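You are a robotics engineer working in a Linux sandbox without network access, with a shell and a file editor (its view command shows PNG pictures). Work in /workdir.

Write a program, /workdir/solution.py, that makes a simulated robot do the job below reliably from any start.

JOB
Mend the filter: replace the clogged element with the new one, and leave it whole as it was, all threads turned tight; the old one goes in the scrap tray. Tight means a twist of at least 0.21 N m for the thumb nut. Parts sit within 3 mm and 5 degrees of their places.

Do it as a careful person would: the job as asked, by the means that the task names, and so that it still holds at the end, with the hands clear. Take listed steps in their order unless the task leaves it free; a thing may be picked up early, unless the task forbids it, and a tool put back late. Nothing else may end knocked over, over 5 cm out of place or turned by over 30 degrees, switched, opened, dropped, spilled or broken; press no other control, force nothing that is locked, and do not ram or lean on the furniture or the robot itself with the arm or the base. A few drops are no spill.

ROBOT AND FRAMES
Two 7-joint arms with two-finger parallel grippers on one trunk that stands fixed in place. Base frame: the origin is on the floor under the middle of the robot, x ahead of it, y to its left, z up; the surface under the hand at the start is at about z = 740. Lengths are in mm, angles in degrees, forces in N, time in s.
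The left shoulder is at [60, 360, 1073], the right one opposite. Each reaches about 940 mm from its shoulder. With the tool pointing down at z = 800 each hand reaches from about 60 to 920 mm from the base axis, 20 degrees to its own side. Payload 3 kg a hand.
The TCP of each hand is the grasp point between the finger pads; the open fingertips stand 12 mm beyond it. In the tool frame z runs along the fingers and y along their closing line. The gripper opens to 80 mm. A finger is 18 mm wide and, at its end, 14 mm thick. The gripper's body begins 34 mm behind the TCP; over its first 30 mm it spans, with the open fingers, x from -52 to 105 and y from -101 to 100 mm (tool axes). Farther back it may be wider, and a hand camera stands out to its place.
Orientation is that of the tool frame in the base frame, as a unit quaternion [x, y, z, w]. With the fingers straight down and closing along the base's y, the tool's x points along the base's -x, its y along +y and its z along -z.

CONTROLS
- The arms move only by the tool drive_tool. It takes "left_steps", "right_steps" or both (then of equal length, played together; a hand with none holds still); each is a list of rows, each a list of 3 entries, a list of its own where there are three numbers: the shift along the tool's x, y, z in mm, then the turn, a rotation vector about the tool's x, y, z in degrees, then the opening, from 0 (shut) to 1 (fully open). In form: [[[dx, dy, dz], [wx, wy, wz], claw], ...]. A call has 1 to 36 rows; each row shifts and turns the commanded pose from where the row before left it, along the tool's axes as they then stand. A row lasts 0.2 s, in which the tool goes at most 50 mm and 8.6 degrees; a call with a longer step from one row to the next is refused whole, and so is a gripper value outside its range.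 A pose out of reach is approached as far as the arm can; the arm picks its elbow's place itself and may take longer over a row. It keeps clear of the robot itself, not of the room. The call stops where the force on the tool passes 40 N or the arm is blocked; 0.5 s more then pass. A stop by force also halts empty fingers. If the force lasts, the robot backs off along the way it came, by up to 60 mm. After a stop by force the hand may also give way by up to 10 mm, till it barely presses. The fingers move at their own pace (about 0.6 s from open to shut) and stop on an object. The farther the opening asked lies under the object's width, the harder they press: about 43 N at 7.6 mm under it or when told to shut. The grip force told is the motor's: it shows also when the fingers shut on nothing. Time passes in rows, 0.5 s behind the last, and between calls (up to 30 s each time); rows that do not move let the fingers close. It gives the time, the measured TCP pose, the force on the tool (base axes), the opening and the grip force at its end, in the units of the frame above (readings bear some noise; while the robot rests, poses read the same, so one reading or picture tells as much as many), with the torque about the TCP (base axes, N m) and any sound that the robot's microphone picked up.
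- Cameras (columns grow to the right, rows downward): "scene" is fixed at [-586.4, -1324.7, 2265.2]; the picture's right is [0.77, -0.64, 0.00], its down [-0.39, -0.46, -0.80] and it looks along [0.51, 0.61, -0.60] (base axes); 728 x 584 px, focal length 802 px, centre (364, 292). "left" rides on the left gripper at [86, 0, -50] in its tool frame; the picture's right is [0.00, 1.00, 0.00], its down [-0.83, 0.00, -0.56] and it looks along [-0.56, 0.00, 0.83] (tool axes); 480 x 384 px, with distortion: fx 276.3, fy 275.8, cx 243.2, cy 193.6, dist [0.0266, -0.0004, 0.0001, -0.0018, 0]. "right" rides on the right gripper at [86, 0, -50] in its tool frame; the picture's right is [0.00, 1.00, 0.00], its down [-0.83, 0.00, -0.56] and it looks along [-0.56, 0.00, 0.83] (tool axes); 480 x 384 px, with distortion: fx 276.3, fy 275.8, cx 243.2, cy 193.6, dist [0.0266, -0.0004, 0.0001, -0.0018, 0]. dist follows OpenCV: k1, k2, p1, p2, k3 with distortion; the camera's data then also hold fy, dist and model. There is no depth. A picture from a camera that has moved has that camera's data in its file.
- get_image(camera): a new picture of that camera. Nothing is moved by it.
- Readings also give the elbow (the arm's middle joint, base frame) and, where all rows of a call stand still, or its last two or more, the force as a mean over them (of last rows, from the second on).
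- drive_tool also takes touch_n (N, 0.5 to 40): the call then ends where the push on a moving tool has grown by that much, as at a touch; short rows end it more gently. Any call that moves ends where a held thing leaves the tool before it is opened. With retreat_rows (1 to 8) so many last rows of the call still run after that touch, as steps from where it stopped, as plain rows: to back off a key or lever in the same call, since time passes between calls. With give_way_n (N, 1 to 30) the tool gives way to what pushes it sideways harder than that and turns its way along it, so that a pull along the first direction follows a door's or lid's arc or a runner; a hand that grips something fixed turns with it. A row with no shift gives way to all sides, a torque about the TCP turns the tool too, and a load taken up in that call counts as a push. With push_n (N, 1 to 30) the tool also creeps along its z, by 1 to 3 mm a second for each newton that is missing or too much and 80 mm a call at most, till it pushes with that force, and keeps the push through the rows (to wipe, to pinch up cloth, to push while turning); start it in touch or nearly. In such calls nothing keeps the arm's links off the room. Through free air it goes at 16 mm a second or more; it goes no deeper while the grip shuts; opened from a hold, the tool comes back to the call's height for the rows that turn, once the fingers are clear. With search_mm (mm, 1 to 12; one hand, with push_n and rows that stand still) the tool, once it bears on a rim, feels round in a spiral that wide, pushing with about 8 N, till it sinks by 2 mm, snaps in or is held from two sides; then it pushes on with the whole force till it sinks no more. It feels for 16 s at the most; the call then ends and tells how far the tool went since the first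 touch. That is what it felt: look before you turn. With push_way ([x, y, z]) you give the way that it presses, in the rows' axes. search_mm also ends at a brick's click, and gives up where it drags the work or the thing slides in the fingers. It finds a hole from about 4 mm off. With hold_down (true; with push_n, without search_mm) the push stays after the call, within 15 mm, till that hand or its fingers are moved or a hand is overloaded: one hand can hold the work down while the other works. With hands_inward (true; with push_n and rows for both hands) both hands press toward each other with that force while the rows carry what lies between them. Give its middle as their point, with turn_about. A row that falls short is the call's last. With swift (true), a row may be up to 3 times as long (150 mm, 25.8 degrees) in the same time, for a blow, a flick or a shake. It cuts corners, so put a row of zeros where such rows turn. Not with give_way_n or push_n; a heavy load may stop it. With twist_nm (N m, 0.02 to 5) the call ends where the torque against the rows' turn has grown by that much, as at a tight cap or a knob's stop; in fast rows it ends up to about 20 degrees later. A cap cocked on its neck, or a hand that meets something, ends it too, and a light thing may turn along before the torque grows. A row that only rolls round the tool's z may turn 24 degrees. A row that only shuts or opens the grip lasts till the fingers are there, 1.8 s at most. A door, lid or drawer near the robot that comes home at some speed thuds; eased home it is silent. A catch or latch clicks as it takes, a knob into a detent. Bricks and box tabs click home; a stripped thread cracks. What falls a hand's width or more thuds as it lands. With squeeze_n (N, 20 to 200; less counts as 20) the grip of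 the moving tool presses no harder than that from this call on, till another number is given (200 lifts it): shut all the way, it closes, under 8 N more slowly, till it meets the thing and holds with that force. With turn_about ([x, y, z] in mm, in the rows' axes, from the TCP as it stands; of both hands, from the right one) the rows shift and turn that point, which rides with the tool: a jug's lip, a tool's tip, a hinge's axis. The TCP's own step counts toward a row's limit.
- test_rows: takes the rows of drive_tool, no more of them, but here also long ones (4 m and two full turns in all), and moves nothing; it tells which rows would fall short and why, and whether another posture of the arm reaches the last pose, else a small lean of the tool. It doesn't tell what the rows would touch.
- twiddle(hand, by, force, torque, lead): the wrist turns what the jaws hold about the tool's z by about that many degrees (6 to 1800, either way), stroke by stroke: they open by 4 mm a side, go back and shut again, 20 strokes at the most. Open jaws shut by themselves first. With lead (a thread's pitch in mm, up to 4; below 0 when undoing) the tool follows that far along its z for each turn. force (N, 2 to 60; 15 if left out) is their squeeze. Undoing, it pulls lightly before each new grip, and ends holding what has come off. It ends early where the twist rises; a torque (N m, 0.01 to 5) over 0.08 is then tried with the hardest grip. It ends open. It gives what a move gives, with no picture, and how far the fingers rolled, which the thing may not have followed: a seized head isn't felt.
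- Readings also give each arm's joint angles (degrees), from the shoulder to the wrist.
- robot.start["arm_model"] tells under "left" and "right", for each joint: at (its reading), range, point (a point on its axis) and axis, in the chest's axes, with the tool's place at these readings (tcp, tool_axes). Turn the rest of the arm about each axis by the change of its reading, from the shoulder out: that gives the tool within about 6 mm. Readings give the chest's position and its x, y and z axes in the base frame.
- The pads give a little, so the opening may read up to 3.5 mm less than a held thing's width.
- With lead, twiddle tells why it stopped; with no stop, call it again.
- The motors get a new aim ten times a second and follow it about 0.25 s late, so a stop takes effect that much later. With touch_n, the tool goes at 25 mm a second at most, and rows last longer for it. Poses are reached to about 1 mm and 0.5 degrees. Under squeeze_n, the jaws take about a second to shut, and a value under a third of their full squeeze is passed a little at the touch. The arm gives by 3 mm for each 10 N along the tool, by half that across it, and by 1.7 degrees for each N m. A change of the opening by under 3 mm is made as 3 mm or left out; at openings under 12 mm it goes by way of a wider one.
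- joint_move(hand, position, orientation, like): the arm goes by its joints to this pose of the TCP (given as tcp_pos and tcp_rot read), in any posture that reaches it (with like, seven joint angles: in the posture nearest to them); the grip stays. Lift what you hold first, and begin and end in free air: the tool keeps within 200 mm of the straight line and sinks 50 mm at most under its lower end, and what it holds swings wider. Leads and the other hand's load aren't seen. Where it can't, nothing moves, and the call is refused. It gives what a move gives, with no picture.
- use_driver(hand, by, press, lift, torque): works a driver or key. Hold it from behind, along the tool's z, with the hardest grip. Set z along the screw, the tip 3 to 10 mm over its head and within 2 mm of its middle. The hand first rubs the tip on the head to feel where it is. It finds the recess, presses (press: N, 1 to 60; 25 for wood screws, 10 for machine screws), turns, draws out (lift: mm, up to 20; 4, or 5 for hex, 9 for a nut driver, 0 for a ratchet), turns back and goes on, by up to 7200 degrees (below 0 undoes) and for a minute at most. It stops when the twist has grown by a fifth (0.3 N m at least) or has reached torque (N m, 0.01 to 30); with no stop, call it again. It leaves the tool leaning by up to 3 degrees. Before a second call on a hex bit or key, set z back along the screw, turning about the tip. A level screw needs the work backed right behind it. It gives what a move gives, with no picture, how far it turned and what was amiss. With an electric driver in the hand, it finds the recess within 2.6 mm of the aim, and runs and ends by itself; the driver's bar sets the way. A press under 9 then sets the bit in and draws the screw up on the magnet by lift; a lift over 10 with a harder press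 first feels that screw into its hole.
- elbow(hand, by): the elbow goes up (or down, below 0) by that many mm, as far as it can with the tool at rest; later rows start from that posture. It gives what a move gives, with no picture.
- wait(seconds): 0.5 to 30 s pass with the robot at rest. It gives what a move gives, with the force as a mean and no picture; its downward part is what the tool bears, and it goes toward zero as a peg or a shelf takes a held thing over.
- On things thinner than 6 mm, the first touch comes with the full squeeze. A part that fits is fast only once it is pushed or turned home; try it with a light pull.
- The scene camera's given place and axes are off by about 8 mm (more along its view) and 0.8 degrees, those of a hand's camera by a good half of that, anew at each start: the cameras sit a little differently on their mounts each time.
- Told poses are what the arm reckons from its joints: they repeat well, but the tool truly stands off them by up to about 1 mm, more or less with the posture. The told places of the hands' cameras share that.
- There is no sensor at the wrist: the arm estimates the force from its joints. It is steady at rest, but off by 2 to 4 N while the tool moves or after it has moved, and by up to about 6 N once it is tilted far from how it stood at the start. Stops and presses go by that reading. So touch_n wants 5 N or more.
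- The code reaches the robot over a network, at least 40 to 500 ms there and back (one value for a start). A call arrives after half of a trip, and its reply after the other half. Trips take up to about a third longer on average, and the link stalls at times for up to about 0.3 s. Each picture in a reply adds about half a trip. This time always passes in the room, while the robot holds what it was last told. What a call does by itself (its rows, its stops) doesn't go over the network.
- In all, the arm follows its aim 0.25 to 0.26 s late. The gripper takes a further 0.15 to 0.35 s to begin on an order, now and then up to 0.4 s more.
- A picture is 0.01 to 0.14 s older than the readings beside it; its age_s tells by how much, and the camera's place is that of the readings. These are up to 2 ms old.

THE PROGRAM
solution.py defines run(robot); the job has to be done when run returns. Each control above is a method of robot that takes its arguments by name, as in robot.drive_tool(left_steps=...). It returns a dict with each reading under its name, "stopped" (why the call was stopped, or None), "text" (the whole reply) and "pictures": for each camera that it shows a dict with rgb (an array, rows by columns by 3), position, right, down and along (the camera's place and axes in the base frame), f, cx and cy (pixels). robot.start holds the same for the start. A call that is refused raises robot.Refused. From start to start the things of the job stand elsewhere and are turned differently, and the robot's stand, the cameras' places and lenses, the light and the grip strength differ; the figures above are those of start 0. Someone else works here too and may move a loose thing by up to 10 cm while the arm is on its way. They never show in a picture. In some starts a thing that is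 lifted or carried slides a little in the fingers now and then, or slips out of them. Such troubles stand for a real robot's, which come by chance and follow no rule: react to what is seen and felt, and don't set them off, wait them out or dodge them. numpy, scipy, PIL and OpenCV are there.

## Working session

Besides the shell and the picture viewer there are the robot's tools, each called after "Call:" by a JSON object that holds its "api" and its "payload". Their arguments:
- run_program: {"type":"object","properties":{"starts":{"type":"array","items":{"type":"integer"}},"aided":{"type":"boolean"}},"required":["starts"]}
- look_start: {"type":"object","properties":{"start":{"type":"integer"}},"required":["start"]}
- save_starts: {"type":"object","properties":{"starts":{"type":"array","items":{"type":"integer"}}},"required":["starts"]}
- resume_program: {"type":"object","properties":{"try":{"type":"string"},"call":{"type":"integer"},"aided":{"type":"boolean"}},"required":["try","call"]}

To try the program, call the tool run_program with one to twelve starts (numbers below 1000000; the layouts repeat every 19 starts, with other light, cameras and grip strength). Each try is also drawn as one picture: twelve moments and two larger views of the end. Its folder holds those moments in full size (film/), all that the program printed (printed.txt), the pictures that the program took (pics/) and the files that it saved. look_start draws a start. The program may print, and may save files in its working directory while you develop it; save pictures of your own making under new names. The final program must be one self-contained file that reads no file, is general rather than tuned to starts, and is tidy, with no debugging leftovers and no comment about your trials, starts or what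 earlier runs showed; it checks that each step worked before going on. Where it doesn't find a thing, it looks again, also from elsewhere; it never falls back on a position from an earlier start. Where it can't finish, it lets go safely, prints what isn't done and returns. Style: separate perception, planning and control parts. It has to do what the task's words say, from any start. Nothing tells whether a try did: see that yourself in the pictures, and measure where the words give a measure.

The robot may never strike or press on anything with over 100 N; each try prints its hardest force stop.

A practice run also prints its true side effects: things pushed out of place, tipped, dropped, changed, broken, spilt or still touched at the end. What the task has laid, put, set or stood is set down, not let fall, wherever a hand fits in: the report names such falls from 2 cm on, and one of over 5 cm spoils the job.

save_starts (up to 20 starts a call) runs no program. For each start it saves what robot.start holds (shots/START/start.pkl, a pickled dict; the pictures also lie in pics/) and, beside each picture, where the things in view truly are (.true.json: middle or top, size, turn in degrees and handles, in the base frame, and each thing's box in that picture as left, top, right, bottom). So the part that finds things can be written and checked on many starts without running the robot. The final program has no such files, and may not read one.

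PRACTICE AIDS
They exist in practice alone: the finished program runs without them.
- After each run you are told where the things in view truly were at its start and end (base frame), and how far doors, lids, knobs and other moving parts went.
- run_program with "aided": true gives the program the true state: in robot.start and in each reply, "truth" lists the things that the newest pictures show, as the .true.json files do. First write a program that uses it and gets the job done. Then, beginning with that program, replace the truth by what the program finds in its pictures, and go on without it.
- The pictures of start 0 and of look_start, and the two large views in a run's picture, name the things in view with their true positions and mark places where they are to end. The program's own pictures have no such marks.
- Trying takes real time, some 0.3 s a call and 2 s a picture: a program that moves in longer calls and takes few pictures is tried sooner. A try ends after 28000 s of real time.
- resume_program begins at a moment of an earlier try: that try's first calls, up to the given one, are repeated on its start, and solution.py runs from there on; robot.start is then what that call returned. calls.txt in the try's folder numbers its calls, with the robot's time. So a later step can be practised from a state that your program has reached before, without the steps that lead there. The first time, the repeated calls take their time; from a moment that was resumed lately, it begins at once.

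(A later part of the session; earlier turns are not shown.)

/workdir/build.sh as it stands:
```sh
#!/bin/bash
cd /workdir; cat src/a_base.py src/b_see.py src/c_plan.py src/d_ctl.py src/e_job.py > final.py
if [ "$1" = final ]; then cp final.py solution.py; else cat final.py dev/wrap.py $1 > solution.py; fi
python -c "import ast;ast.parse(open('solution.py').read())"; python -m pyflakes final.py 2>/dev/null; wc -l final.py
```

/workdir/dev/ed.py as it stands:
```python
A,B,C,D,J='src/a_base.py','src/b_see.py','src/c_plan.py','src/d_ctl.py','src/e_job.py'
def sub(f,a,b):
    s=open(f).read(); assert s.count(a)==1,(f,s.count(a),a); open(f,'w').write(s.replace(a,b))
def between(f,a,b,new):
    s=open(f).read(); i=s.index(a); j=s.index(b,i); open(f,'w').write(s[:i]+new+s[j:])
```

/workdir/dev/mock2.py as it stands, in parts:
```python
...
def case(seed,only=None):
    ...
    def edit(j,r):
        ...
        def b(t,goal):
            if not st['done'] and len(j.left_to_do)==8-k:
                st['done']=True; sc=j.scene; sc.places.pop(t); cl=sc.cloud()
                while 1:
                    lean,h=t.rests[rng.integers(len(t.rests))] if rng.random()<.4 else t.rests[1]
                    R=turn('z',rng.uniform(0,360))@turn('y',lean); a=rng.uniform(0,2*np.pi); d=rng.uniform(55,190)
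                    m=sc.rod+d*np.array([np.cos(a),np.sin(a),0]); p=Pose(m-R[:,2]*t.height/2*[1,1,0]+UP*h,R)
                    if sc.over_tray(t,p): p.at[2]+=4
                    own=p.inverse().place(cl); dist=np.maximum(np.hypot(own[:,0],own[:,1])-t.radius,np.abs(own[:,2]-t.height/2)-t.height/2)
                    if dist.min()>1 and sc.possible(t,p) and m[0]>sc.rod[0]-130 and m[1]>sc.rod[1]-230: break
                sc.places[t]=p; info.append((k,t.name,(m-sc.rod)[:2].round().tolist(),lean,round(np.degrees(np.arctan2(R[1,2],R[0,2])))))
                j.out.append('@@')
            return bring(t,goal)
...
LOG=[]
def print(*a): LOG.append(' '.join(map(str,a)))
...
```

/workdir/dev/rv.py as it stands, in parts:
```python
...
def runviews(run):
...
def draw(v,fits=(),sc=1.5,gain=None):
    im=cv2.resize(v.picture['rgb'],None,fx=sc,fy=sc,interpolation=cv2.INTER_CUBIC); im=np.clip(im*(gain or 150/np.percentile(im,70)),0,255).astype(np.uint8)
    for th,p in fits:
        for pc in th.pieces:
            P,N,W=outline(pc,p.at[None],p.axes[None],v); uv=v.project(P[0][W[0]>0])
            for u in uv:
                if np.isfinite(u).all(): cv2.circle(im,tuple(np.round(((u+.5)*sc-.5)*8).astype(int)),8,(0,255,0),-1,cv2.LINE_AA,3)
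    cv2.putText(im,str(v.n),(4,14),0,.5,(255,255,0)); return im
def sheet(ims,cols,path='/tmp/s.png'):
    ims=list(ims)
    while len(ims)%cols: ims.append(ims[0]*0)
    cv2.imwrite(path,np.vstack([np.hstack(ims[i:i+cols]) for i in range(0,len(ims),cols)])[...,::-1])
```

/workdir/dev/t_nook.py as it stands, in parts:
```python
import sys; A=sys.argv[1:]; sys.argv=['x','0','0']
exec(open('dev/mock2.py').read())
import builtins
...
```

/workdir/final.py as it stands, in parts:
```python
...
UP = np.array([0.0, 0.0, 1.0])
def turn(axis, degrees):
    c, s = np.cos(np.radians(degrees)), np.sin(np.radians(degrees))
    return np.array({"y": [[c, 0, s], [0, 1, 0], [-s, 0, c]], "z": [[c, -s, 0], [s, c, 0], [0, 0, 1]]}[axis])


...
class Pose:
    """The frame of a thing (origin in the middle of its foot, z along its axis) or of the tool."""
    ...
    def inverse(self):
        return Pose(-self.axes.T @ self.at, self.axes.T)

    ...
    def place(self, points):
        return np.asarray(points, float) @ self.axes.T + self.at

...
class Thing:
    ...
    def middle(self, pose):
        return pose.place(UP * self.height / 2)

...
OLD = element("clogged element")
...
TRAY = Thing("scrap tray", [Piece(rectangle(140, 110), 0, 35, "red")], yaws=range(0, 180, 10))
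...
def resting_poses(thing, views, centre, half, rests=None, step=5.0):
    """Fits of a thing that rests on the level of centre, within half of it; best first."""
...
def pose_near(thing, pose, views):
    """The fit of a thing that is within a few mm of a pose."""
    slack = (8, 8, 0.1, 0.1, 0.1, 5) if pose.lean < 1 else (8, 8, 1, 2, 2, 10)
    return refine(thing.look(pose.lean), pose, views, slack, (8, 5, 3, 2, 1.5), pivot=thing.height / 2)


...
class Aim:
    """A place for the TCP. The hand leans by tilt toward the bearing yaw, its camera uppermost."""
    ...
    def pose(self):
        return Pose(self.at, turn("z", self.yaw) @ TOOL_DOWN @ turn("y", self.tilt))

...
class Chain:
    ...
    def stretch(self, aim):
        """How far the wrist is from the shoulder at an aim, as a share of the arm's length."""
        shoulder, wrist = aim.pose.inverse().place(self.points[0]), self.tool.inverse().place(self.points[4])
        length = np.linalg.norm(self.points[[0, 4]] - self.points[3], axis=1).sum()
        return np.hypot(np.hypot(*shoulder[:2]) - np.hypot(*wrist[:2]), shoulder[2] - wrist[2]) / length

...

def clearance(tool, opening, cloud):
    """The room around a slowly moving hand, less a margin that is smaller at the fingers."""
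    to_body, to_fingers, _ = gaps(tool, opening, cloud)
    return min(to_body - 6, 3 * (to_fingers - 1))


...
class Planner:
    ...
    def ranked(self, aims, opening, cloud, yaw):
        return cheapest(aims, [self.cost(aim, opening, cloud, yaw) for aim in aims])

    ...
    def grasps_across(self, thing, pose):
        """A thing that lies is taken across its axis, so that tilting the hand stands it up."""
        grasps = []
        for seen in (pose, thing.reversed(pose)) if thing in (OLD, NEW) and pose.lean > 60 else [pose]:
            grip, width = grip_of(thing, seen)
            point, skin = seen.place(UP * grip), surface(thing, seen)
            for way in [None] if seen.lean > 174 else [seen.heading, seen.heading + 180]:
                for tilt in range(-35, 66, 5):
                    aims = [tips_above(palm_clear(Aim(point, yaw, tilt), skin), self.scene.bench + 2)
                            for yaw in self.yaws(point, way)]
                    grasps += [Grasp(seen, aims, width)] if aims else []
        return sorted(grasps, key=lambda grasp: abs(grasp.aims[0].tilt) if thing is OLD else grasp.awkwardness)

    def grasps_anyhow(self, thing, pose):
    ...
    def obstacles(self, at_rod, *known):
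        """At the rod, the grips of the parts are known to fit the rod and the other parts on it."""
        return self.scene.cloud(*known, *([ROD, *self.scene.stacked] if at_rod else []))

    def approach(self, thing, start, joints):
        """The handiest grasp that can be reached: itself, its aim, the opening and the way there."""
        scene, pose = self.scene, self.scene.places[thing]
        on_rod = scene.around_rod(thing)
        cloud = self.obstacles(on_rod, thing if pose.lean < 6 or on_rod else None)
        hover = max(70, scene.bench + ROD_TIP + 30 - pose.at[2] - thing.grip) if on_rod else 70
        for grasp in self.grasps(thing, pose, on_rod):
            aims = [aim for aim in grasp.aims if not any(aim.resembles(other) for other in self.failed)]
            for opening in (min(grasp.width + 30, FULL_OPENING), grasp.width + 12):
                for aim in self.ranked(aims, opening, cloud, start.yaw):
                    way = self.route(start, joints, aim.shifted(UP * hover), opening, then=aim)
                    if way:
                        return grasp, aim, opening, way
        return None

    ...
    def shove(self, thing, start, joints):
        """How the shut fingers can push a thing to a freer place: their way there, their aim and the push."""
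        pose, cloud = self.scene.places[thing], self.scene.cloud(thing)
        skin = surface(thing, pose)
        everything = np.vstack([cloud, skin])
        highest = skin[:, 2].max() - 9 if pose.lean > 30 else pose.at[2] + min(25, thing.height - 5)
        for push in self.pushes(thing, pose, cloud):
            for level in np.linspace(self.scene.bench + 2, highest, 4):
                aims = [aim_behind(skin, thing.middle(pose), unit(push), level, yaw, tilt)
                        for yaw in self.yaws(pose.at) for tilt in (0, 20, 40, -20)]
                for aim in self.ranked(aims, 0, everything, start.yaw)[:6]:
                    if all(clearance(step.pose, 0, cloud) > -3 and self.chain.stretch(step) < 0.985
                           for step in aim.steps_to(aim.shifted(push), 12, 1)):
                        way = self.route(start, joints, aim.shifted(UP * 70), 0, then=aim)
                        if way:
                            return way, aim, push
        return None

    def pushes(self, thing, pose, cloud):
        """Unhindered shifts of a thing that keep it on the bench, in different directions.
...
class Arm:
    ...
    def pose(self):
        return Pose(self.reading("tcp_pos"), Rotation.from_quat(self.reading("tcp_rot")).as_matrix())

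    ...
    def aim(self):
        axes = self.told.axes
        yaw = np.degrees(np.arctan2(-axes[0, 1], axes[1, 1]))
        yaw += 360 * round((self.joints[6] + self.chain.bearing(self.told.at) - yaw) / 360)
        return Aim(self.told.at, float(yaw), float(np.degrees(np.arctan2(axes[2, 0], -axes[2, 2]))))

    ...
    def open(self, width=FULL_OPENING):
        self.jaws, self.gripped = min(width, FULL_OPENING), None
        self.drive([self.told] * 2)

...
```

View /workdir/runs/026_start107/film.png

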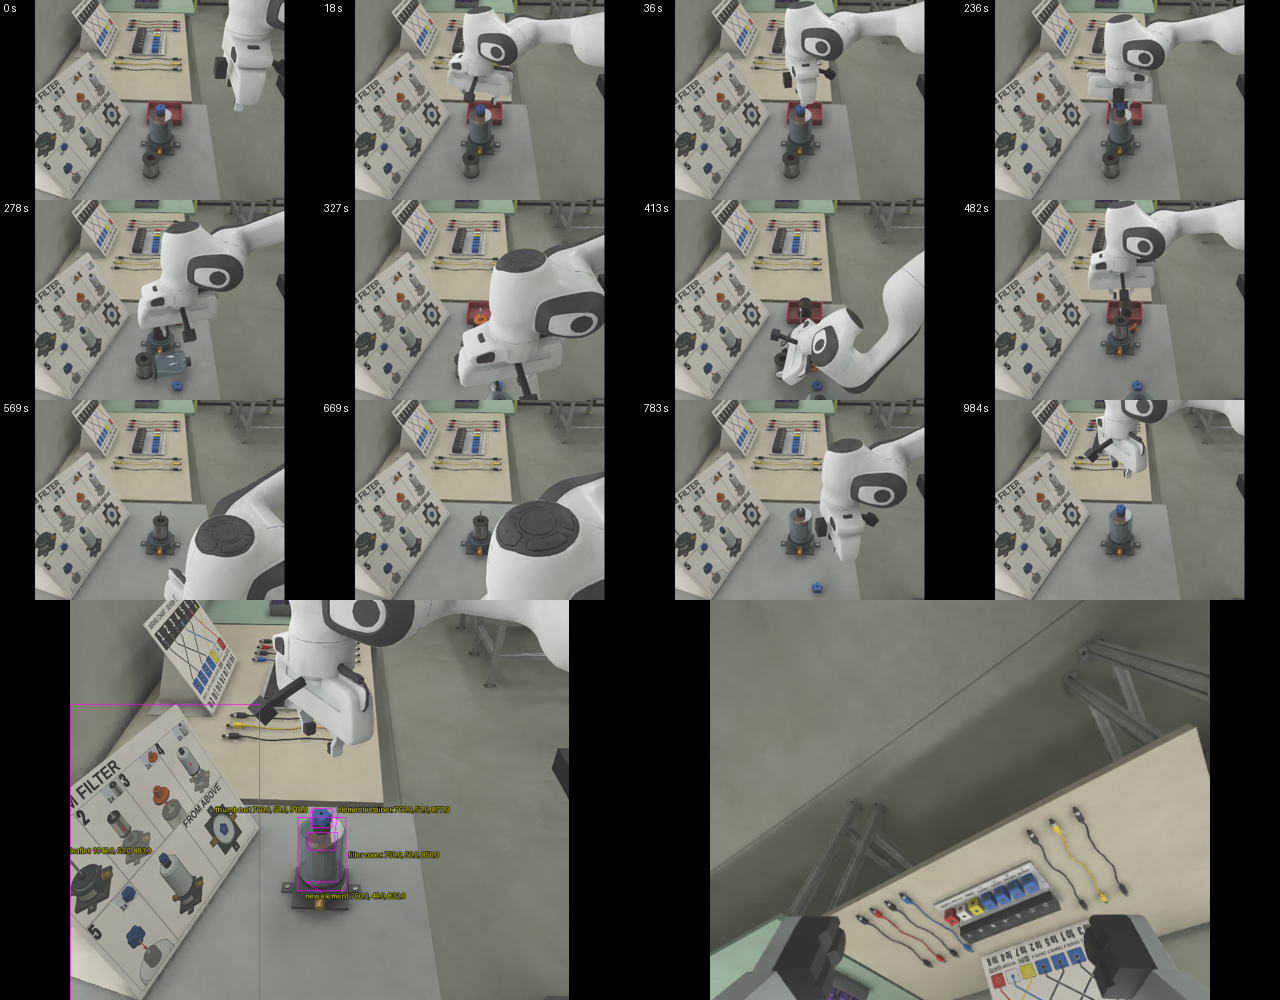

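```bash
cd /workdir && f(){ grep -v "look$" | cut -c1-250 | sed -e 's/ e \[[^]]*\]//' -e 's/ j \[[^]]*\]//' ; }; awk '/FOUND retainer \[-50. -74/{f=1} f' runs/026_start107/log.txt | f | head -40; ls runs/026_start107/pics | grep png | sed -n 45,70p | tr '\n' ' '
```

```text
FOUND retainer [-50. -74.  15.] lean 127 head 134 0.51 ERR [-0.4  0.7  0.9] tilt 128
APPROACH retainer
  #161 t505.3 drive 25  [710.7 -23.4 844.7] y-173 t20 F [-0.4  1.2  0.1] o 74.8 
  believe retainer True [-43.9 -80.6  21.6] lean 127 0.61 ERR [-0.3 -0.   1.2] tilt 128 [(0.61, 127)]
  #163 t506.4 drive 1  [709.5 -23.9 819.6] y-173 t20 F [-0.8  0.1 -0.9] o 74.8 
  #164 t508.9 drive 10 {'touch_n': 10} [710.6 -23.7 774.8] y-173 t20 F [0.2 1.3 0.5] o 74.8 
  #165 t514.7 drive 2  [710.1 -23.8 775.7] y-173 t20 F [0.  1.1 1.7] o 23.5 
  #166 t515.4 drive 1 {'touch_n': 20} [710.2 -24.1 778.2] y-173 t20 F [-0.4  1.1 -2.6] o 23.5 
  #167 t516.4 drive 2  [709.8 -23.8 814. ] y-173 t20 F [-0.1  0.5 -2.7] o 23.5 
PUT_ON_BENCH retainer
  #168 t523.0 drive 23  [725.4 494.2 808.4] y-132 t4 F [-1.3  0.3 -0.8] o 23.5 
  inhand retainer d [-0.  0. -0.] tilt -121.8->-121.8 0.08 ERR [ 4.7  2.1 -8.9] tilt 90
  #170 t524.2 drive 1  [725.  494.3 808.6] y-132 t4 F [-1.6  0.5 -0.9] o 23.5 
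  #171 t526.8 drive 10 {'touch_n': 7.0} [725.1 492.8 774. ] y-132 t5 F [-1.6  0.8 -0.5] o 23.5 stopped in row 10 TOUCH
  #172 t528.0 drive 2  [723.9 493.9 774.1] y-132 t4 F [-1.1  0.7 -0.9] o 37.5 
  #173 t529.1 drive 3  [724.4 494.1 848.4] y-132 t4 F [-0.5  2.   0.3] o 37.5 
SEARCH retainer
  #174 t534.2 drive 22  [ 666.4  449.7 1020.5] y36 t0 F [0.  0.1 0.2] o 37.5 
  #176 t537.5 drive 13  [ 689.4  551.2 1019.6] y-62 t-0 F [0.1 1.2 0.7] o 37.5 
INSPECT retainer
  #178 t540.3 drive 2  [673.9 549.  948.6] y-59 t-0 F [-0.7 -0.1 -0.1] o 37.5 
  #180 t543.8 drive 13  [662.5 487.9 947.9] y38 t0 F [-0.8  1.  -0.6] o 37.5 
  believe retainer True [-65.7 462.8  21. ] lean 180 0.65 ERR [-0.4  1.3  0.6] tilt 180 [(0.65, 180), (0.65, 180), (0.59, 180), (0.59, 180)]
  believe cover False [(0.12, 91), (0.08, 0), (0.06, 0)] {'name': 'filter cover', 'centre': [699.0, 350.0, 810.0], 'size': [81.0, 81.0, 121.0], 'yaw': -93.0, 'tilt': 0, 'foot_top_z': [750.0, 870.0]}
FOUND retainer [-66. 463.  11.] lean 180 head 143 0.65 ERR [-0.4  1.3  0.6] tilt 180
APPROACH retainer
  #182 t549.9 drive 8  [694.1 513.8 838.5] y81 t45 F [-1.4  0.6 -2.8] o 74.5 
  believe retainer True [-66.4 462.   21.9] lean 179 0.70 ERR [-1.   0.5  1.4] tilt 180 [(0.7, 179)]
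  #184 t550.9 drive 1  [693.1 512.8 814.2] y81 t45 F [-1.2  1.3 -1.7] o 74.5 
  #185 t552.7 drive 9 {'touch_n': 10} [693.4 513.2 797.7] y81 t45 F [-1.4  0.7 -1.8] o 74.5 stopped in row 6 TOUCH
PRINT retainer: the hand met something on its way down
  #186 t554.1 drive 2  [693.5 512.3 797.9] y81 t45 F [-1.   0.9 -1.9] o 79.7 
  #187 t557.0 drive 11  [693.5 512.2 949.8] y81 t45 F [-2.4 -0.2 -2. ] o 79.7 
SEARCH retainer
  #188 t559.2 drive 8  [ 639.5  469.7 1020.9] y38 t0 F [0.  2.1 0.4] o 79.7 
  #190 t562.6 drive 13  [ 658.5  572.  1020.4] y-60 t0 F [-0.4  0.9 -0.7] o 79.7 
INSPECT retainer
  #192 t565.6 drive 2  [673.2 547.9 949. ] y-59 t0 F [-0.3  0.1  0.2] o 79.7 
  #194 t569.0 drive 13  [661.9 487.5 948.7] y39 t0 F [ 0.   0.9 -0.1] o 79.7 
  believe retainer True [-65.8 462.7  21. ] lean 180 0.64 ERR [-0.5  1.2  0.6] tilt 180 [(0.64, 180), (0.64, 180), (0.58, 175), (0.58, 179)]
158_left.png 164_left.png 166_left.png 176_left.png 178_left.png 180_left.png 182_left.png 184_left.png 192_left.png 198_left.png 201_left.png 203_left.png 205_left.png 207_left.png 213_left.png 215_left.png 217_left.png 220_left.png 222_left.png 229_left.png 234_left.png 236_left.png 239_left.png 241_left.png 245_left.png 251_left.png 
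```

```bash
cd /workdir && f(){ grep -v "look$" | cut -c1-250 | sed -e 's/ e \[[^]]*\]//' ; }; grep -B8 -A3 "PRINT cover: the hand met" runs/026_start111/log.txt | f; echo; grep -B8 -A1 "PRINT cover: the hand met" runs/026_start106/log.txt | f;  awk '/FOUND cover \[-24. 303/{f=1} f' runs/026_start106/log.txt | f | grep -A6 "^FREE" | head -60
```

```text
  believe cover True [ -8.8 395.3  40.2] lean 91 0.50 ERR [ 0.5 -0.1 -1.5] tilt 90 [(0.5, 91), (0.5, 91), (0.5, 91), (0.2, 87)]
FOUND cover [ 50. 408.  40.] lean 91 head 12 0.50 ERR [ 0.5 -0.1 -1.5] tilt 90
APPROACH cover
  #237 t603.4 drive 26  [512.  418.3 858.2] y-168 t-35 F [ 0.4  0.6 -3.2] o 60.3 j [118, -41, -122, 117, -28, 80, -154] 
  believe cover True [ -9.  395.3  40.5] lean 90 0.58 ERR [ 0.3 -0.1 -0.6] tilt 90 [(0.58, 90)]
  #239 t604.4 drive 1  [512.1 418.1 834.3] y-168 t-35 F [ 0.5 -0.3 -1.4] o 60.3 j [120, -43, -125, 117, -29, 77, -153] 
  #240 t606.1 drive 9 {'touch_n': 10} [513.  418.8 819.3] y-168 t-35 F [-0.7  1.2 -2.3] o 56.8 j [120, -45, -126, 117, -31, 76, -153] stopped in row 5 TOUCH
PRINT cover: the hand met something on its way down
  #241 t607.1 drive 2  [511.8 418.6 819.5] y-168 t-35 F [ 0.2  1.2 -1.8] o 65.1 j [120, -45, -126, 117, -31, 76, -153] 
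  #242 t609.5 drive 9  [512.9 418.8 950.1] y-168 t-35 F [ 0.7  1.  -4.2] o 65.1 j [111, -32, -113, 116, -20, 88, -157] 
  #243 t611.1 drive 5  [ 513.6  419.2 1110.8] y-168 t-0 F [ 0.6  1.5 -3.2] o 65.1 j [56, -32, -55, 130, -27, 72, -153] 

  believe scrap tray False [(0.36, 0), (0.28, 0), (0.1, 0)] None
FOUND cover [ 96. 379.  40.] lean 90 head 179 0.65 ERR [ 0.1 -1.  -0.1] tilt 90
APPROACH cover
  #147 t492.0 drive 10  [451.9 428.9 859.6] y-2 t-30 F [-0.8  0.8 -1.4] o 59.8 j [-3, 4, -1, 149, 142, 4, -146] 
  believe cover True [156.4 376.6  40.1] lean 90 0.61 ERR [ 0.1 -1.6  0.3] tilt 90 [(0.61, 90)]
  #149 t492.9 drive 1  [452.7 428.2 835.5] y-2 t-30 F [-1.8  1.4 -1.2] o 59.8 j [-2, 8, -3, 148, 148, 8, -154] 
  #150 t494.4 drive 10 {'touch_n': 10} [452.4 429.3 822.1] y-1 t-30 F [-0.8  0.9 -1.9] o 59.8 j [0, 11, -5, 147, 151, 9, -156] stopped in row 5 TOUCH
PRINT cover: the hand met something on its way down
  #151 t495.8 drive 2  [452.6 428.5 822.6] y-1 t-30 F [-1.2  1.1 -2. ] o 67.8 j [0, 11, -5, 147, 151, 9, -156] 
FREE cover
  #67 t289.6 drive 2  [ 368.8  315.9 1110.7] y66 t-0 F [-0.6  0.3  0. ] o 0.0 j [6, -45, 2, 153, 1, 73, 73] 
  #68 t291.3 drive 6  [322.2 352.6 905.2] y51 t40 F [-0.3 -1.1 -1.5] o 0.0 j [13, -13, -28, 160, 20, 65, 25] 
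  #69 t294.9 drive 15 {'touch_n': 10} [322.2 352.9 835. ] y52 t40 F [-0.4  0.  -0.4] o 0.0 j [16, 2, -27, 160, 31, 56, 14] 
  #70 t299.7 drive 21 {'touch_n': 20} [422.2 353.3 834.6] y52 t40 F [-2.5 -0.4 -2.2] o 0.0 j [18, 15, -27, 141, 36, 64, 14] 
  #71 t304.2 drive 20 {'touch_n': 20} [321.9 352.7 834.9] y52 t40 F [ 1.7 -0.1 -3.2] o 0.0 j [18, 2, -29, 160, 31, 56, 14] 
  #72 t305.4 drive 3  [321.5 353.1 905.7] y52 t40 F [-0.6 -0.1 -2.7] o 0.0 j [14, -14, -29, 161, 19, 65, 26] 
--
FREE cover
  #85 t334.8 drive 2  [437.1 353.9 977.6] y27 t0 F [-0.8  1.6 -0.8] o 0.0 j [-18, -23, 20, 156, 10, 46, 20] 
  #86 t338.4 drive 15  [455.2 303.6 837.3] y-85 t20 F [-1.4  0.3  0.5] o 0.0 j [-8, 8, 19, 150, -39, 36, -39] 
  #87 t342.0 drive 15 {'touch_n': 10} [455.5 303.3 766.6] y-85 t20 F [-1.8  0.1  3.2] o 0.0 j [-4, 21, 13, 145, -54, 30, -26] 
  #88 t344.2 drive 8 {'touch_n': 20} [465.2 341.4 767.1] y-85 t20 F [-2.6 -1.6 -0.4] o 0.0 j [-7, 21, 10, 145, -56, 29, -29] 
  #89 t346.4 drive 8 {'touch_n': 20} [455.2 303.5 766.8] y-84 t20 F [-1.7  1.  -0.3] o 0.0 j [-4, 21, 13, 146, -54, 30, -26] 
  #90 t347.5 drive 3  [455.3 304.3 836.5] y-84 t20 F [-0.6 -0.7 -0.8] o 0.0 j [-7, 8, 18, 150, -39, 35, -39] 
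--
FREE cover
  #101 t374.9 drive 2  [440.6 367.1 976.6] y29 t-0 F [-0.2  1.  -0.2] o 0.0 j [-19, -22, 18, 156, 10, 45, 21] 
  #102 t379.3 drive 19  [458.1 319.5 837.8] y-111 t40 F [-1.3  0.4  3.1] o 0.0 j [-4, 9, 20, 151, -74, 45, -30] 
  #103 t382.8 drive 15 {'touch_n': 10} [458.3 320.7 767.6] y-111 t40 F [-2.4 -0.7  3.1] o 0.0 j [-4, 23, 19, 145, -85, 47, -19] 
  #104 t385.0 drive 8 {'touch_n': 20} [469.1 358.7 767.7] y-111 t40 F [-2.1 -1.1  1.6] o 0.0 j [-7, 23, 16, 145, -90, 44, -20] 
  #105 t387.4 drive 9 {'touch_n': 20} [459.2 320.1 767.1] y-111 t40 F [-1.2  2.   1.4] o 0.0 j [-4, 23, 18, 145, -85, 47, -19] 
  #106 t388.5 drive 3  [459.6 320.2 837. ] y-111 t40 F [-1.2 -0.8  0.3] o 0.0 j [-5, 9, 21, 150, -74, 45, -30] 
--
FREE cover
PRINT cover: blocked by the new element
BRING new element out of the way
APPROACH new element
  #117 t426.3 drive 7  [399.8 170.  878.8] y24 t45 F [-1.1 -1.5 -1. ] o 80.1 j [-3, 14, 20, 135, 25, 70, 25] 
  believe new element True [ -9.5 119.2   0. ] lean 0 0.84 ERR [ 0.2 -0.3  0.4] tilt 0 [(0.84, 0)]
  #119 t427.1 drive 1  [400.7 168.6 853.9] y24 t45 F [ 0.3 -0.2 -0.8] o 80.1 j [-2, 17, 20, 135, 25, 67, 24] 
--
FREE cover
  #131 t451.8 drive 2  [350.1 229.4 883.4] y15 t45 F [ 0.3 -1.2 -1.7] o 0.0 j [-4, 6, 18, 144, 19, 72, 16] 
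  #132 t455.9 drive 18  [432.  355.  837.4] y-123 t40 F [-2.3 -0.8  1.2] o 0.0 j [-4, 3, 12, 159, -92, 36, -29] 
  #133 t459.5 drive 15 {'touch_n': 10} [432.7 355.4 767.3] y-123 t40 F [-1.7  0.2  3.2] o 0.0 j [-3, 19, 11, 153, -104, 41, -15] 
  #134 t461.6 drive 8 {'touch_n': 20} [460.4 383.2 766.9] y-123 t40 F [-2.5 -1.6  1.5] o 0.0 j [-6, 20, 9, 149, -108, 38, -17] 
  #135 t464.0 drive 9 {'touch_n': 20} [432.2 355.3 767.3] y-123 t40 F [0.4 1.4 1.6] o 0.0 j [-3, 19, 11, 153, -104, 40, -15] 
  #136 t465.2 drive 3  [431.5 354.4 837.8] y-123 t40 F [-1.2  0.5  0.1] o 0.0 j [-3, 3, 12, 159, -92, 36, -29] 
```

```bash
cd /workdir && cat > /tmp/e.py <<'EOF'
exec(open('dev/ed.py').read())
sub(C,'''        """A thing that lies is taken across its axis, so that tilting the hand stands it up."""
''','''        """A thing that lies is taken across its axis, so that tilting the hand stands it up.

        The clogged element may stay on its side, if the upright hand reaches the tray."""
''')
sub(C,'''        return sorted(grasps, key=lambda grasp: abs(grasp.aims[0].tilt) if thing is OLD else grasp.awkwardness)
''','''        as_it_lies = thing is OLD and self.chain.stretch(Aim(self.scene.places[TRAY].at, 0)) < 0.95
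        return sorted(grasps, key=lambda grasp: abs(grasp.aims[0].tilt) if as_it_lies else grasp.awkwardness)
''')
sub(C,'''        cloud = self.obstacles(on_rod, thing if pose.lean < 6 or on_rod else None)
''','''        others = self.obstacles(on_rod, thing)
        cloud = others if pose.lean < 6 or on_rod else scene.cloud()
''')
sub(C,'''                for aim in self.ranked(aims, opening, cloud, start.yaw):
                    way''','''                for aim in self.ranked([aim for aim in aims if not pinches(aim.pose, opening, others)],
                                       opening, cloud, start.yaw):
                    way''')
sub(C,'''def clearance(tool''','''def pinches(tool, opening, cloud):
    """Whether any obstacle point lies between the jaws."""
    return bool((np.abs(tool.inverse().place(cloud) - [0, 0, -11]) < [9, opening / 2, 23]).all(axis=1).any())


def clearance(tool''')
sub(C,'''        highest = skin[:, 2].max() - 9 if pose.lean > 30 else pose.at[2] + min(25, thing.height - 5)
        for push in self.pushes(thing, pose, cloud):
            for level in np.linspace(self.scene.bench + 2, highest, 4):
''','''        if pose.lean > 30:
            levels = thing.middle(pose)[2] - 9 + np.array([0, -1, 0.5, 1]) * np.ptp(skin[:, 2]) / 2
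        else:
            levels = pose.at[2] + np.linspace(0, min(25, thing.height - 5), 4)
        for push in self.pushes(thing, pose, cloud):
            for level in np.maximum(levels, self.scene.bench + 2):
''')
EOF
python /tmp/e.py && ./build.sh && cat > /tmp/t108.py <<'EOF'
import sys; sys.argv=['x','0','0']
src0=open('dev/mock2.py').read()
for seed,k,m,head,lean,h in ((13,3,[-100,-72,0],-12,90,27),(13,3,[-61,441,0],65,90,27),(8,3,[-61,241,0],65,90,27),(6,3,[-61,241,0],65,90,27),(12,5,[-50,-74,0],134,126,21),(11,1,[-24,303,0],178,91,40.5)):
    src=src0.replace("sc.places[t]=p; info",f"R=turn('z',{head})@turn('y',{lean}); m=sc.rod+{m}; p=Pose(m-R[:,2]*t.height/2*[1,1,0]+UP*{h},R); lean={lean}\n                sc.places[t]=p; info")
    exec(src); ARG=['0','0','300']
    case(seed,[k]); builtins.print('    ',LOG[-1].split('@@')[-1][:200])
EOF
python /tmp/t108.py
```

```text
1631 final.py
13 OK (3, 'clogged element', [-100.0, -72.0], 90, -12) carries 9 5s | [] shoves 0 
      clo<-159/55 >-40,420@-115/-35 clo<67/45 >-10,-160@-143/45 new<-157/45 >-0,0@-143/45 ret<-115/-0 >-0,-0@-101/0 cov<-115/0 >0,0@-87/0 thu<-101/0 >0,-0@-170/0 thu<-171/0
13 OK (3, 'clogged element', [-61.0, 441.0], 90, 65) carries 8 4s | [] shoves 0 
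      clo<-128/-30 >5,-192@-32/-30 L90 new<-129/45 >-0,-0@-115/45 ret<-115/-0 >0,-0@-101/0 cov<-115/0 >-0,0@-87/0 thu<-101/0 >0,0@-170/0 thu<-171/-0
8 OK (3, 'clogged element', [-61.0, 241.0], 90, 65) carries 9 8s | [] shoves 1 
      SH[-26.0, 221.0] clo<-104/15 >18,449@95/90 L15 clo<95/45 >-10,-160@-143/45 new<-157/45 >-0,0@-143/45 ret<-115/0 >0,0@-101/0 cov<-129/-0 >0,0@-101/0 thu<-87/0 >0,-0@-170/0 thu<-171/0
6 OK (3, 'clogged element', [-61.0, 241.0], 90, 65) carries 8 4s | [] shoves 0 
      clo<81/-0 >25,-163@40/-0 L90 new<53/45 >0,-0@67/45 ret<39/0 >0,0@53/0 cov<25/-0 >0,0@53/0 thu<-3/-0 >0,-0@-114/0 thu<-115/-0
12 OK (5, 'retainer', [-50.0, -74.0], 126, 134) carries 12 11s | ['er: blocked by the new element'] shoves 0   new<-157/45 >60,440@-171/45 ret<-73/0 >-42,112@-87/18 L126 new<-129/45 >-0,-0@-115/45 ret<-86/-25 >-40,449@80/46 L55 ret<25/0 >-0,-0@53/0 cov<25/-0 >0,0@39/0 thu<25/-0 >0,0@-86/0 thu<-87/0
      new<-157/45 >60,440@-171/45 ret<-73/0 >-42,112@-87/18 L126 new<-129/45 >-0,-0@-115/45 ret<-86/-25 >-40,449@80/46 L55 ret<25/0 >-0,-0@53/0 cov<25/-0 >0,0@39/0 thu<25/-0 >0,0@-86/0 thu<-87/0
11 OK (1, 'cover', [-24.0, 303.0], 91, 178) carries 8 21s | [] shoves 2 
      SH[73.0, 329.0] SH[73.0, 369.0] cov<-191/20 >80,300@-115/-71 ret<-73/-0 >-0,220@53/0 clo<81/45 >-10,-160@25/45 new<39/45 >-0,0@53/45 ret<25/0 >-0,-0@53/0 cov<11/-0 >0,0@53/0 thu<25/-0 >-0,-0@-72/0 th
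```

```bash
cd /workdir && cp final.py /tmp/final_m.py && (timeout 560 python dev/mock2.py 100 150 > /tmp/m2a.txt &  timeout 560 python dev/mock2.py 150 200 > /tmp/m2b.txt; wait); cat /tmp/m2a.txt /tmp/m2b.txt | grep -v "OK.*carries \(7\|8\|9\|10\) .*shoves 0" | cut -c1-170; cat /tmp/m2a.txt /tmp/m2b.txt | wc -l
```

```text
103 FAIL (4, 'new element', [109.0, -131.0], 0, 0) carries 4 39s | [] shoves 6 8 FAIL unreachable [710.   0.] rows 347 108 room 34 jm 1 39s 
107 FAIL (0, 'thumb nut', [-12.0, -121.0], 90, -179) carries 0 66s | [] shoves 6 12 FAIL unreachable [760.  50.] rows 120 0 room 31 jm 1 66s  
108 FAIL (0, 'thumb nut', [90.0, -71.0], 90, 172) carries 0 36s | [] shoves 6 13 FAIL unreachable [760.  50.] rows 119 0 room 31 jm 1 36s  
111 OK (3, 'clogged element', [98.0, 53.0], 90, -102) carries 8 18s | [] shoves 2 
126 FAIL (2, 'retainer', [118.0, -46.0], 0, 0) carries 4 19s | [] shoves 6 12 FAIL unreachable [760.  50.] rows 363 121 room 13 jm 1 19 
127 FAIL (4, 'new element', [83.0, -52.0], 0, 0) carries 4 22s | [] shoves 6 13 FAIL unreachable [760.  50.] rows 337 111 room 31 jm 1 22 
128 FAIL (5, 'retainer', [-94.0, 136.0], 126, -47) carries 29 69s | [] shoves 0 14 FAIL the retainer couldn't be put on the filter [410.   0 
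132 OK (6, 'cover', [-100.0, 48.0], 91, 34) carries 9 8s | [] shoves 1 
153 FAIL (5, 'retainer', [66.0, -84.0], 126, 40) carries 5 252s | [] shoves 6 1 FAIL unreachable [410.  50.] rows 424 169 room 11 jm 1 252 
156 OK (7, 'thumb nut', [80.0, 40.0], 0, 0) carries 15 92s | ['e retainer and the new element'] shoves 0  
160 FAIL (0, 'thumb nut', [119.0, 7.0], 90, 127) carries 0 69s | [] shoves 6 8 FAIL unreachable [710.   0.] rows 124 0 room 34 jm 1 69s x 
164 FAIL (4, 'new element', [114.0, 21.0], 90, 86) carries 4 9s | [] shoves 6 12 FAIL unreachable [760.  50.] rows 341 102 room 31 jm 1 9s 
167 OK (6, 'cover', [-124.0, 91.0], 91, 92) carries 9 13s | [] shoves 2 
169 OK (7, 'thumb nut', [-21.0, -79.0], 90, 166) carries 18 18s | ['e retainer and the new element'] shoves 0  
61
```

```bash
cd /workdir && python dev/mock2.py 128 129 900 | cut -c1-900; grep -h "believe scrap tray True" runs/*/log.txt | awk '{print $5,$6,$7}' | tr -d '[]' | awk '{x=$1+10;y=$2+160; if (x*x+y*y>200) print}' | sort | uniq -c | head -20; grep -c "isn't where\|it is moving" runs/025*/log.txt runs/018*/log.txt runs/015*/log.txt | grep -v ":0"; grep -h "isn't where\|it is moving" runs/025*/log.txt runs/018*/log.txt runs/015*/log.txt runs/026*/log.txt | sort | uniq -c
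```

```text
128 FAIL (5, 'retainer', [-94.0, 136.0], 126, -47) carries 29 69s | [] shoves 0 14 FAIL the retainer couldn't be put on the filter [410.   0  ret<-6/30 >132,443@-31/30 L126 ret<-31/35 >132,443@-31/35 L126 ret<-31/35 >132,443@-31/35 L126 ret<-31/35 >132,443@-31/35 L126 ret<-31/35 >132,443@-31/35 L126 ret<-31/35 >132,443@-31/35 L126 ret<-31/35 >132,443@-31/35 L126 ret<-31/35 >132,443@-31/35 L126 ret<-31/35 >132,443@-31/35 L126 ret<-31/35 >132,443@-31/35 L126 ret<-31/35 >132,443@-31/35 L126 ret<-31/35 >132,443@-31/35 L126 ret<-31/35 >132,443@-31/35 L126 ret<-31/35 >132,443@-31/35 L126 ret<-31/35 >132,443@-31/35 L126 ret<-31/35 >132,443@-31/35 L126 ret<-31/35 >132,443@-31/35 L126 ret<-31/35 >132,443@-31/35 L126 ret<-31/35 >132,443@-31/35 L126 ret<-31/35 >132,443@-31/35 L126 ret<-31/35 >132,443@-31/35 L126 ret<-31/35 >132,443@-31/35 L126 ret<-31/35 >132,443@-31/35 L126 ret<-31/35 >132,443@-31
      1  -16.5 -173.2
      1  -17.9 -173.1
      1  -18.7 -173.3
      1  -24.7 -228.5
      1  -25.8 -173.
      1  -25.8 -173.3
      1  -26. -172.7
      1  -26.3 -147.
      1  -26.3 -173.
      1  -26.4 -173.
      1  -8.2 -176.7
      1  51.5 -169.1
      1  6.2 -173.2
      1  6.3 -146.8
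      1  6.3 -172.8
      1  6.3 -173.2
      1  6.5 -173.
      1  6.6 -146.9
      1  6.6 -173.3
      1  7. -173.1
runs/025_start20/log.txt:1
runs/025_start25/log.txt:1
runs/018_start12/log.txt:1
runs/018_start18/log.txt:1
runs/018_start5/log.txt:2
runs/018_start9/log.txt:1
runs/015_start1/log.txt:2
runs/015_start15/log.txt:1
runs/015_start5/log.txt:1
      4 PRINT cover: it isn't where it should be
      5 PRINT new element: it isn't where it should be
      3 PRINT thumb nut: it isn't where it should be
```

```bash
cd /workdir && grep "believe scrap tray True" runs/*/log.txt | tr -d '[]' | awk '{x=$6+10;y=$7+160; if (x*x+y*y>200) print}' | cut -c1-140
```

```text
runs/015_start0/log.txt:  believe scrap tray True  -26.3 -173.     0.  lean 0 0.63 ERR -16.3 -12.2   1.  tilt 0 (0.63, 0), (0.3, 0), (0.13, 
runs/015_start0/log.txt:  believe scrap tray True    6.2 -173.2    0.  lean 0 0.66 ERR  16.2 -12.3   1.  tilt 0 (0.66, 0), (0.65, 0), (0.1, 
runs/015_start0/log.txt:  believe scrap tray True    6.3 -172.8    0.  lean 0 0.78 ERR  16.2 -12.    1.  tilt 0 (0.78, 0), (0.25, 0), (0.11,
runs/015_start0/log.txt:  believe scrap tray True  -25.8 -173.     0.  lean 0 0.49 ERR -15.8 -12.1   1.  tilt 0 (0.49, 0), (0.37, 0), (0.11,
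runs/015_start1/log.txt:  believe scrap tray True    7.  -173.1    0.1 lean 0 0.58 ERR  17.6 -12.2   0.8 tilt 0 (0.58, 0), (0.38, 0), (0.33,
runs/015_start12/log.txt:  believe scrap tray True    6.3 -146.8    0.  lean 0 0.51 ERR 16.5 14.   1.6 tilt 0 (0.51, 0), (0.42, 0), (0.12, 0
runs/015_start12/log.txt:  believe scrap tray True    6.6 -146.9    0.  lean 0 0.51 ERR 16.8 13.9  1.6 tilt 0 (0.51, 0), (0.45, 0), (0.31, 0
runs/015_start15/log.txt:  believe scrap tray True  -16.5 -173.2   -0.  lean 0 0.47 ERR  -6.8 -13.4   1.1 tilt 0 (0.47, 0), (0.32, 0), (0.26
runs/015_start15/log.txt:  believe scrap tray True  -17.9 -173.1    0.  lean 0 0.44 ERR  -8.2 -13.3   1.1 tilt 0 (0.44, 0), (0.33, 0), (0.27
runs/015_start15/log.txt:  believe scrap tray True  -18.7 -173.3    0.  lean 0 0.42 ERR  -9.1 -13.5   1.1 tilt 0 (0.42, 0), (0.31, 0), (0.26
runs/015_start15/log.txt:  believe scrap tray True  -25.8 -173.3    0.  lean 0 0.45 ERR -16.2 -13.5   1.1 tilt 0 (0.45, 0), (0.27, 0), (0.26
runs/015_start2/log.txt:  believe scrap tray True    6.3 -173.2   -0.  lean 0 0.69 ERR  16.7 -13.2   1.1 tilt 0 (0.69, 0), (0.57, 0), (0.16,
runs/015_start2/log.txt:  believe scrap tray True   -8.2 -176.7   -0.  lean 0 0.43 ERR   2.2 -16.7   1.1 tilt 0 (0.43, 0), (0.23, 0), (0.14,
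runs/015_start3/log.txt:  believe scrap tray True  -26.  -172.7    0.  lean 0 0.47 ERR -16.1 -12.4   1.6 tilt 0 (0.47, 0), (0.25, 0), (0.12,
runs/015_start4/log.txt:  believe scrap tray True  -26.4 -173.     0.  lean 0 0.67 ERR -15.5 -12.8   0.9 tilt 0 (0.67, 0), (0.3, 0), (0.18, 
runs/015_start9/log.txt:  believe scrap tray True    6.5 -173.     0.  lean 0 0.58 ERR  15.8 -12.6   0.7 tilt 0 (0.58, 0), (0.39, 0), (0.05,
runs/018_start12/log.txt:  believe scrap tray True  -24.7 -228.5    0.  lean 0 0.54 ERR -14.5 -67.    1.5 tilt 0 (0.54, 0), (0.31, 0), (0.25
runs/025_start26/log.txt:  believe scrap tray True    6.6 -173.3    0.  lean 0 0.62  (0.62, 0), (0.32, 0), (0.08, 0)
runs/026_start100/log.txt:  believe scrap tray True  -26.3 -147.     0.  lean 0 0.69 ERR -15.8  13.7   1.1 tilt 0 (0.69, 0), (0.16, 0)
runs/026_start104/log.txt:  believe scrap tray True   51.5 -169.1   -0.  lean 0 0.51 ERR 62.  -8.4  1.7 tilt 0 (0.51, 0), (0.44, 0), (0.37, 
```

```bash
cd /workdir && for r in 025_start26 026_start100 026_start104 018_start12; do echo == $r; grep -n "believe scrap tray\|^PUT_IN\|^INSPECT\|^BRING clog" runs/$r/log.txt | cut -c1-150 | grep -v "False" | grep -B1 "believe"; done; grep -h "believe scrap tray True" runs/02[56]*/log.txt | sed -e 's/.*lean 0 //' | awk '{print $1}' | sort | tr '\n' ' '; cat dev/rv.py
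```

```text
== 025_start26
28:  believe scrap tray True [  -8.7 -161.1    0. ] lean 0 0.66  [(0.66, 0), (0.36, 0), (0.3, 0)]
--
103:PUT_IN_TRAY clogged element
115:  believe scrap tray True [   6.6 -173.3    0. ] lean 0 0.62  [(0.62, 0), (0.32, 0), (0.08, 0)]
== 026_start100
30:  believe scrap tray True [  -8.3 -164.4    0. ] lean 0 0.47  [(0.47, 0), (0.33, 0), (0.29, 0)]
35:  believe scrap tray True [  -8.9 -163.7    0. ] lean 0 0.59 ERR [ 1.6 -3.   1.2] tilt 0 [(0.59, 0), (0.32, 0), (0.29, 0)]
38:  believe scrap tray True [ -11.8 -161.7    0.1] lean 0 0.59 ERR [-1.3 -1.   1.2] tilt 0 [(0.59, 0), (0.32, 0), (0.3, 0)]
43:  believe scrap tray True [ -11.8 -161.9    0.1] lean 0 0.61  [(0.61, 0), (0.28, 0), (0.25, 0)]
--
126:PUT_IN_TRAY clogged element
138:  believe scrap tray True [ -26.3 -147.     0. ] lean 0 0.69 ERR [-15.8  13.7   1.1] tilt 0 [(0.69, 0), (0.16, 0)]
== 026_start104
30:  believe scrap tray True [  -9.3 -161.9   -0. ] lean 0 0.61  [(0.61, 0), (0.28, 0), (0.27, 0)]
--
167:INSPECT retainer
173:  believe scrap tray True [  51.5 -169.1   -0. ] lean 0 0.51 ERR [62.  -8.4  1.7] tilt 0 [(0.51, 0), (0.44, 0), (0.37, 0)]
--
196:INSPECT clogged element
202:  believe scrap tray True [  -9.7 -161.4    0.1] lean 0 0.81 ERR [ 0.7 -0.6  1.8] tilt 0 [(0.81, 0), (0.28, 0), (0.27, 0)]
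== 018_start12
24:  believe scrap tray True [  -6.3 -161.2    0. ] lean 0 0.61  [(0.61, 0), (0.46, 0), (0.32, 0)]
--
256:INSPECT retainer
262:  believe scrap tray True [ -24.7 -228.5    0. ] lean 0 0.54 ERR [-14.5 -67.    1.5] tilt 0 [(0.54, 0), (0.31, 0), (0.25, 0)]
0.47 0.51 0.54 0.55 0.56 0.59 0.59 0.59 0.59 0.60 0.61 0.61 0.61 0.61 0.62 0.62 0.62 0.64 0.64 0.64 0.64 0.65 0.66 0.66 0.66 0.66 0.66 0.67 0.68 0.68 0.69 0.69 0.70 0.71 0.73 0.81 import pickle,sys,time,glob
exec(open('/workdir/final.py').read())
np.set_printoptions(precision=1,suppress=True,linewidth=170)
def runviews(run):
    d=f'/workdir/runs/{run}'; R=pickle.load(open(d+'/rec.pkl','rb'))
    fs=[f for f in sorted(glob.glob(d+'/pics/*_left.png'),key=lambda f:int(f.split('/')[-1].split('_')[0])) if not f.endswith('/000_left.png')]
    import json
    P=np.array([json.load(open(f[:-3]+'json'))['position'] for f in fs]); pick=[]; i=0
    for r in R['rec']:
        while np.linalg.norm(P[i]-r['pic']['position'])>0.3: i+=1
        pick.append(fs[i]); i+=1
    fs=pick
    V={}
    for f,r in zip(fs,R['rec']):
        v=View({**r['pic'],'rgb':cv2.imread(f)[...,::-1].copy()},Pose(*r['tool']),r['opening'],Pose(*R['mount']),R['white']); v.truth=r['truth']; v.n=r['n']; V[r['n']]=v
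    return V,R['rod']
def draw(v,fits=(),sc=1.5,gain=None):
    im=cv2.resize(v.picture['rgb'],None,fx=sc,fy=sc,interpolation=cv2.INTER_CUBIC); im=np.clip(im*(gain or 150/np.percentile(im,70)),0,255).astype(np.uint8)
    for th,p in fits:
        for pc in th.pieces:
            P,N,W=outline(pc,p.at[None],p.axes[None],v); uv=v.project(P[0][W[0]>0])
            for u in uv:
                if np.isfinite(u).all(): cv2.circle(im,tuple(np.round(((u+.5)*sc-.5)*8).astype(int)),8,(0,255,0),-1,cv2.LINE_AA,3)
    cv2.putText(im,str(v.n),(4,14),0,.5,(255,255,0)); return im
def sheet(ims,cols,path='/tmp/s.png'):
    ims=list(ims)
    while len(ims)%cols: ims.append(ims[0]*0)
    cv2.imwrite(path,np.vstack([np.hstack(ims[i:i+cols]) for i in range(0,len(ims),cols)])[...,::-1])
```

```bash
cd /workdir && sed -n 108,116p runs/025_start26/log.txt | cut -c1-80; sed -n 134,138p runs/026_start100/log.txt | cut -c1-80;  sed -n 167,173p runs/026_start104/log.txt | cut -c1-80
```

```text
  #81 t291.7 drive 1  [ 401.5 -159.4  851.9] y-102 t45 e [-0.2  0.4  0.7] F [-0.
  #82 t294.3 drive 10 {'touch_n': 7.0} [ 401.8 -159.7  813.2] y-102 t45 e [0.1 0
  #83 t295.7 drive 2  [ 401.8 -159.7  813.2] y-102 t45 e [ 0. -0.  0.] F [-0.3 -
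  #84 t296.8 drive 3  [ 401.1 -159.5  887.8] y-102 t45 e [-0.7  0.2 -0.4] F [-0.
  #85 look
  believe clogged element True [  -8.1 -160.8    4. ] lean 0 0.89  [(0.89, 0)]
  #86 look
  believe scrap tray True [   6.6 -173.3    0. ] lean 0 0.62  [(0.62, 0), (0.32,
BRING new element on the filter
  #97 t337.4 drive 3  [ 448.8 -260.7  887.2] y37 t45 e [-0.5  1.  -0.2] F [-1.1 
  #98 look
  believe clogged element True [ -12.  -162.9    4.1] lean 0 0.83 ERR [0.5 0.8 0
  #99 look
  believe scrap tray True [ -26.3 -147.     0. ] lean 0 0.69 ERR [-15.8  13.7   
INSPECT retainer
  #119 t383.3 drive 2  [530.2 111.5 948.8] y-105 t-0 e [-0.2  0.1 -0.5] F [1.1 0
  #120 look
  #121 t387.9 drive 18  [485.7  48.9 949. ] y35 t-0 e [-0.5  0.4 -0.3] F [1.5 0.
  #122 look
  believe retainer True [ 58.7 120.7  -0. ] lean 0 0.75 ERR [0.2 0.5 1.7] tilt 0
  believe scrap tray True [  51.5 -169.1   -0. ] lean 0 0.51 ERR [62.  -8.4  1.7
```

```bash
cd /workdir && cat > /tmp/t.py <<'EOF'
exec(open('dev/rv.py').read())
ims=[]
for run,ns,bad in (('025_start26',[86],[6.6,-173.3,0]),('026_start100',[99],[-26.3,-147,0]),('026_start104',[120,122],[51.5,-169,0])):
    V,rod=runviews(run); vs=[V[n] for n in ns]
    true=Pose(rod+[-10,-160,0]); st=pose_near(TRAY,true,vs)
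    fits=resting_poses(TRAY,vs,true.at,(120,120),step=10)
    print(run,st.at-rod,st.score,[(f.at-rod,round(f.score,2)) for f in fits])
    for v in vs: ims+= [draw(v,[(TRAY,st)],1),draw(v,[(TRAY,fits[0])],1)]
sheet(ims,4)
EOF
python /tmp/t.py
```

```text
025_start26 [  -8.2 -158.3    0. ] 0.43201132642159595 [(array([ -26.1, -173.3,    0. ]), 0.59), (array([ -50.4, -173.3,   -0. ]), 0.36), (array([  32.5, -173.5,    0. ]), 0.32)]
026_start100 [ -11.5 -162.     0. ] 0.5247006071634022 [(array([ -11.4, -161.7,    0. ]), 0.57), (array([ -49.9, -146.9,   -0. ]), 0.25), (array([ -11.1, -110.8,    0. ]), 0.22)]
026_start104 [  -6.7 -157.9   -0. ] 0.33859547066007617 [(array([  51.5, -169.1,   -0. ]), 0.51), (array([  32.8, -225.2,    0. ]), 0.44), (array([  41. , -149.8,   -0. ]), 0.37)]
```

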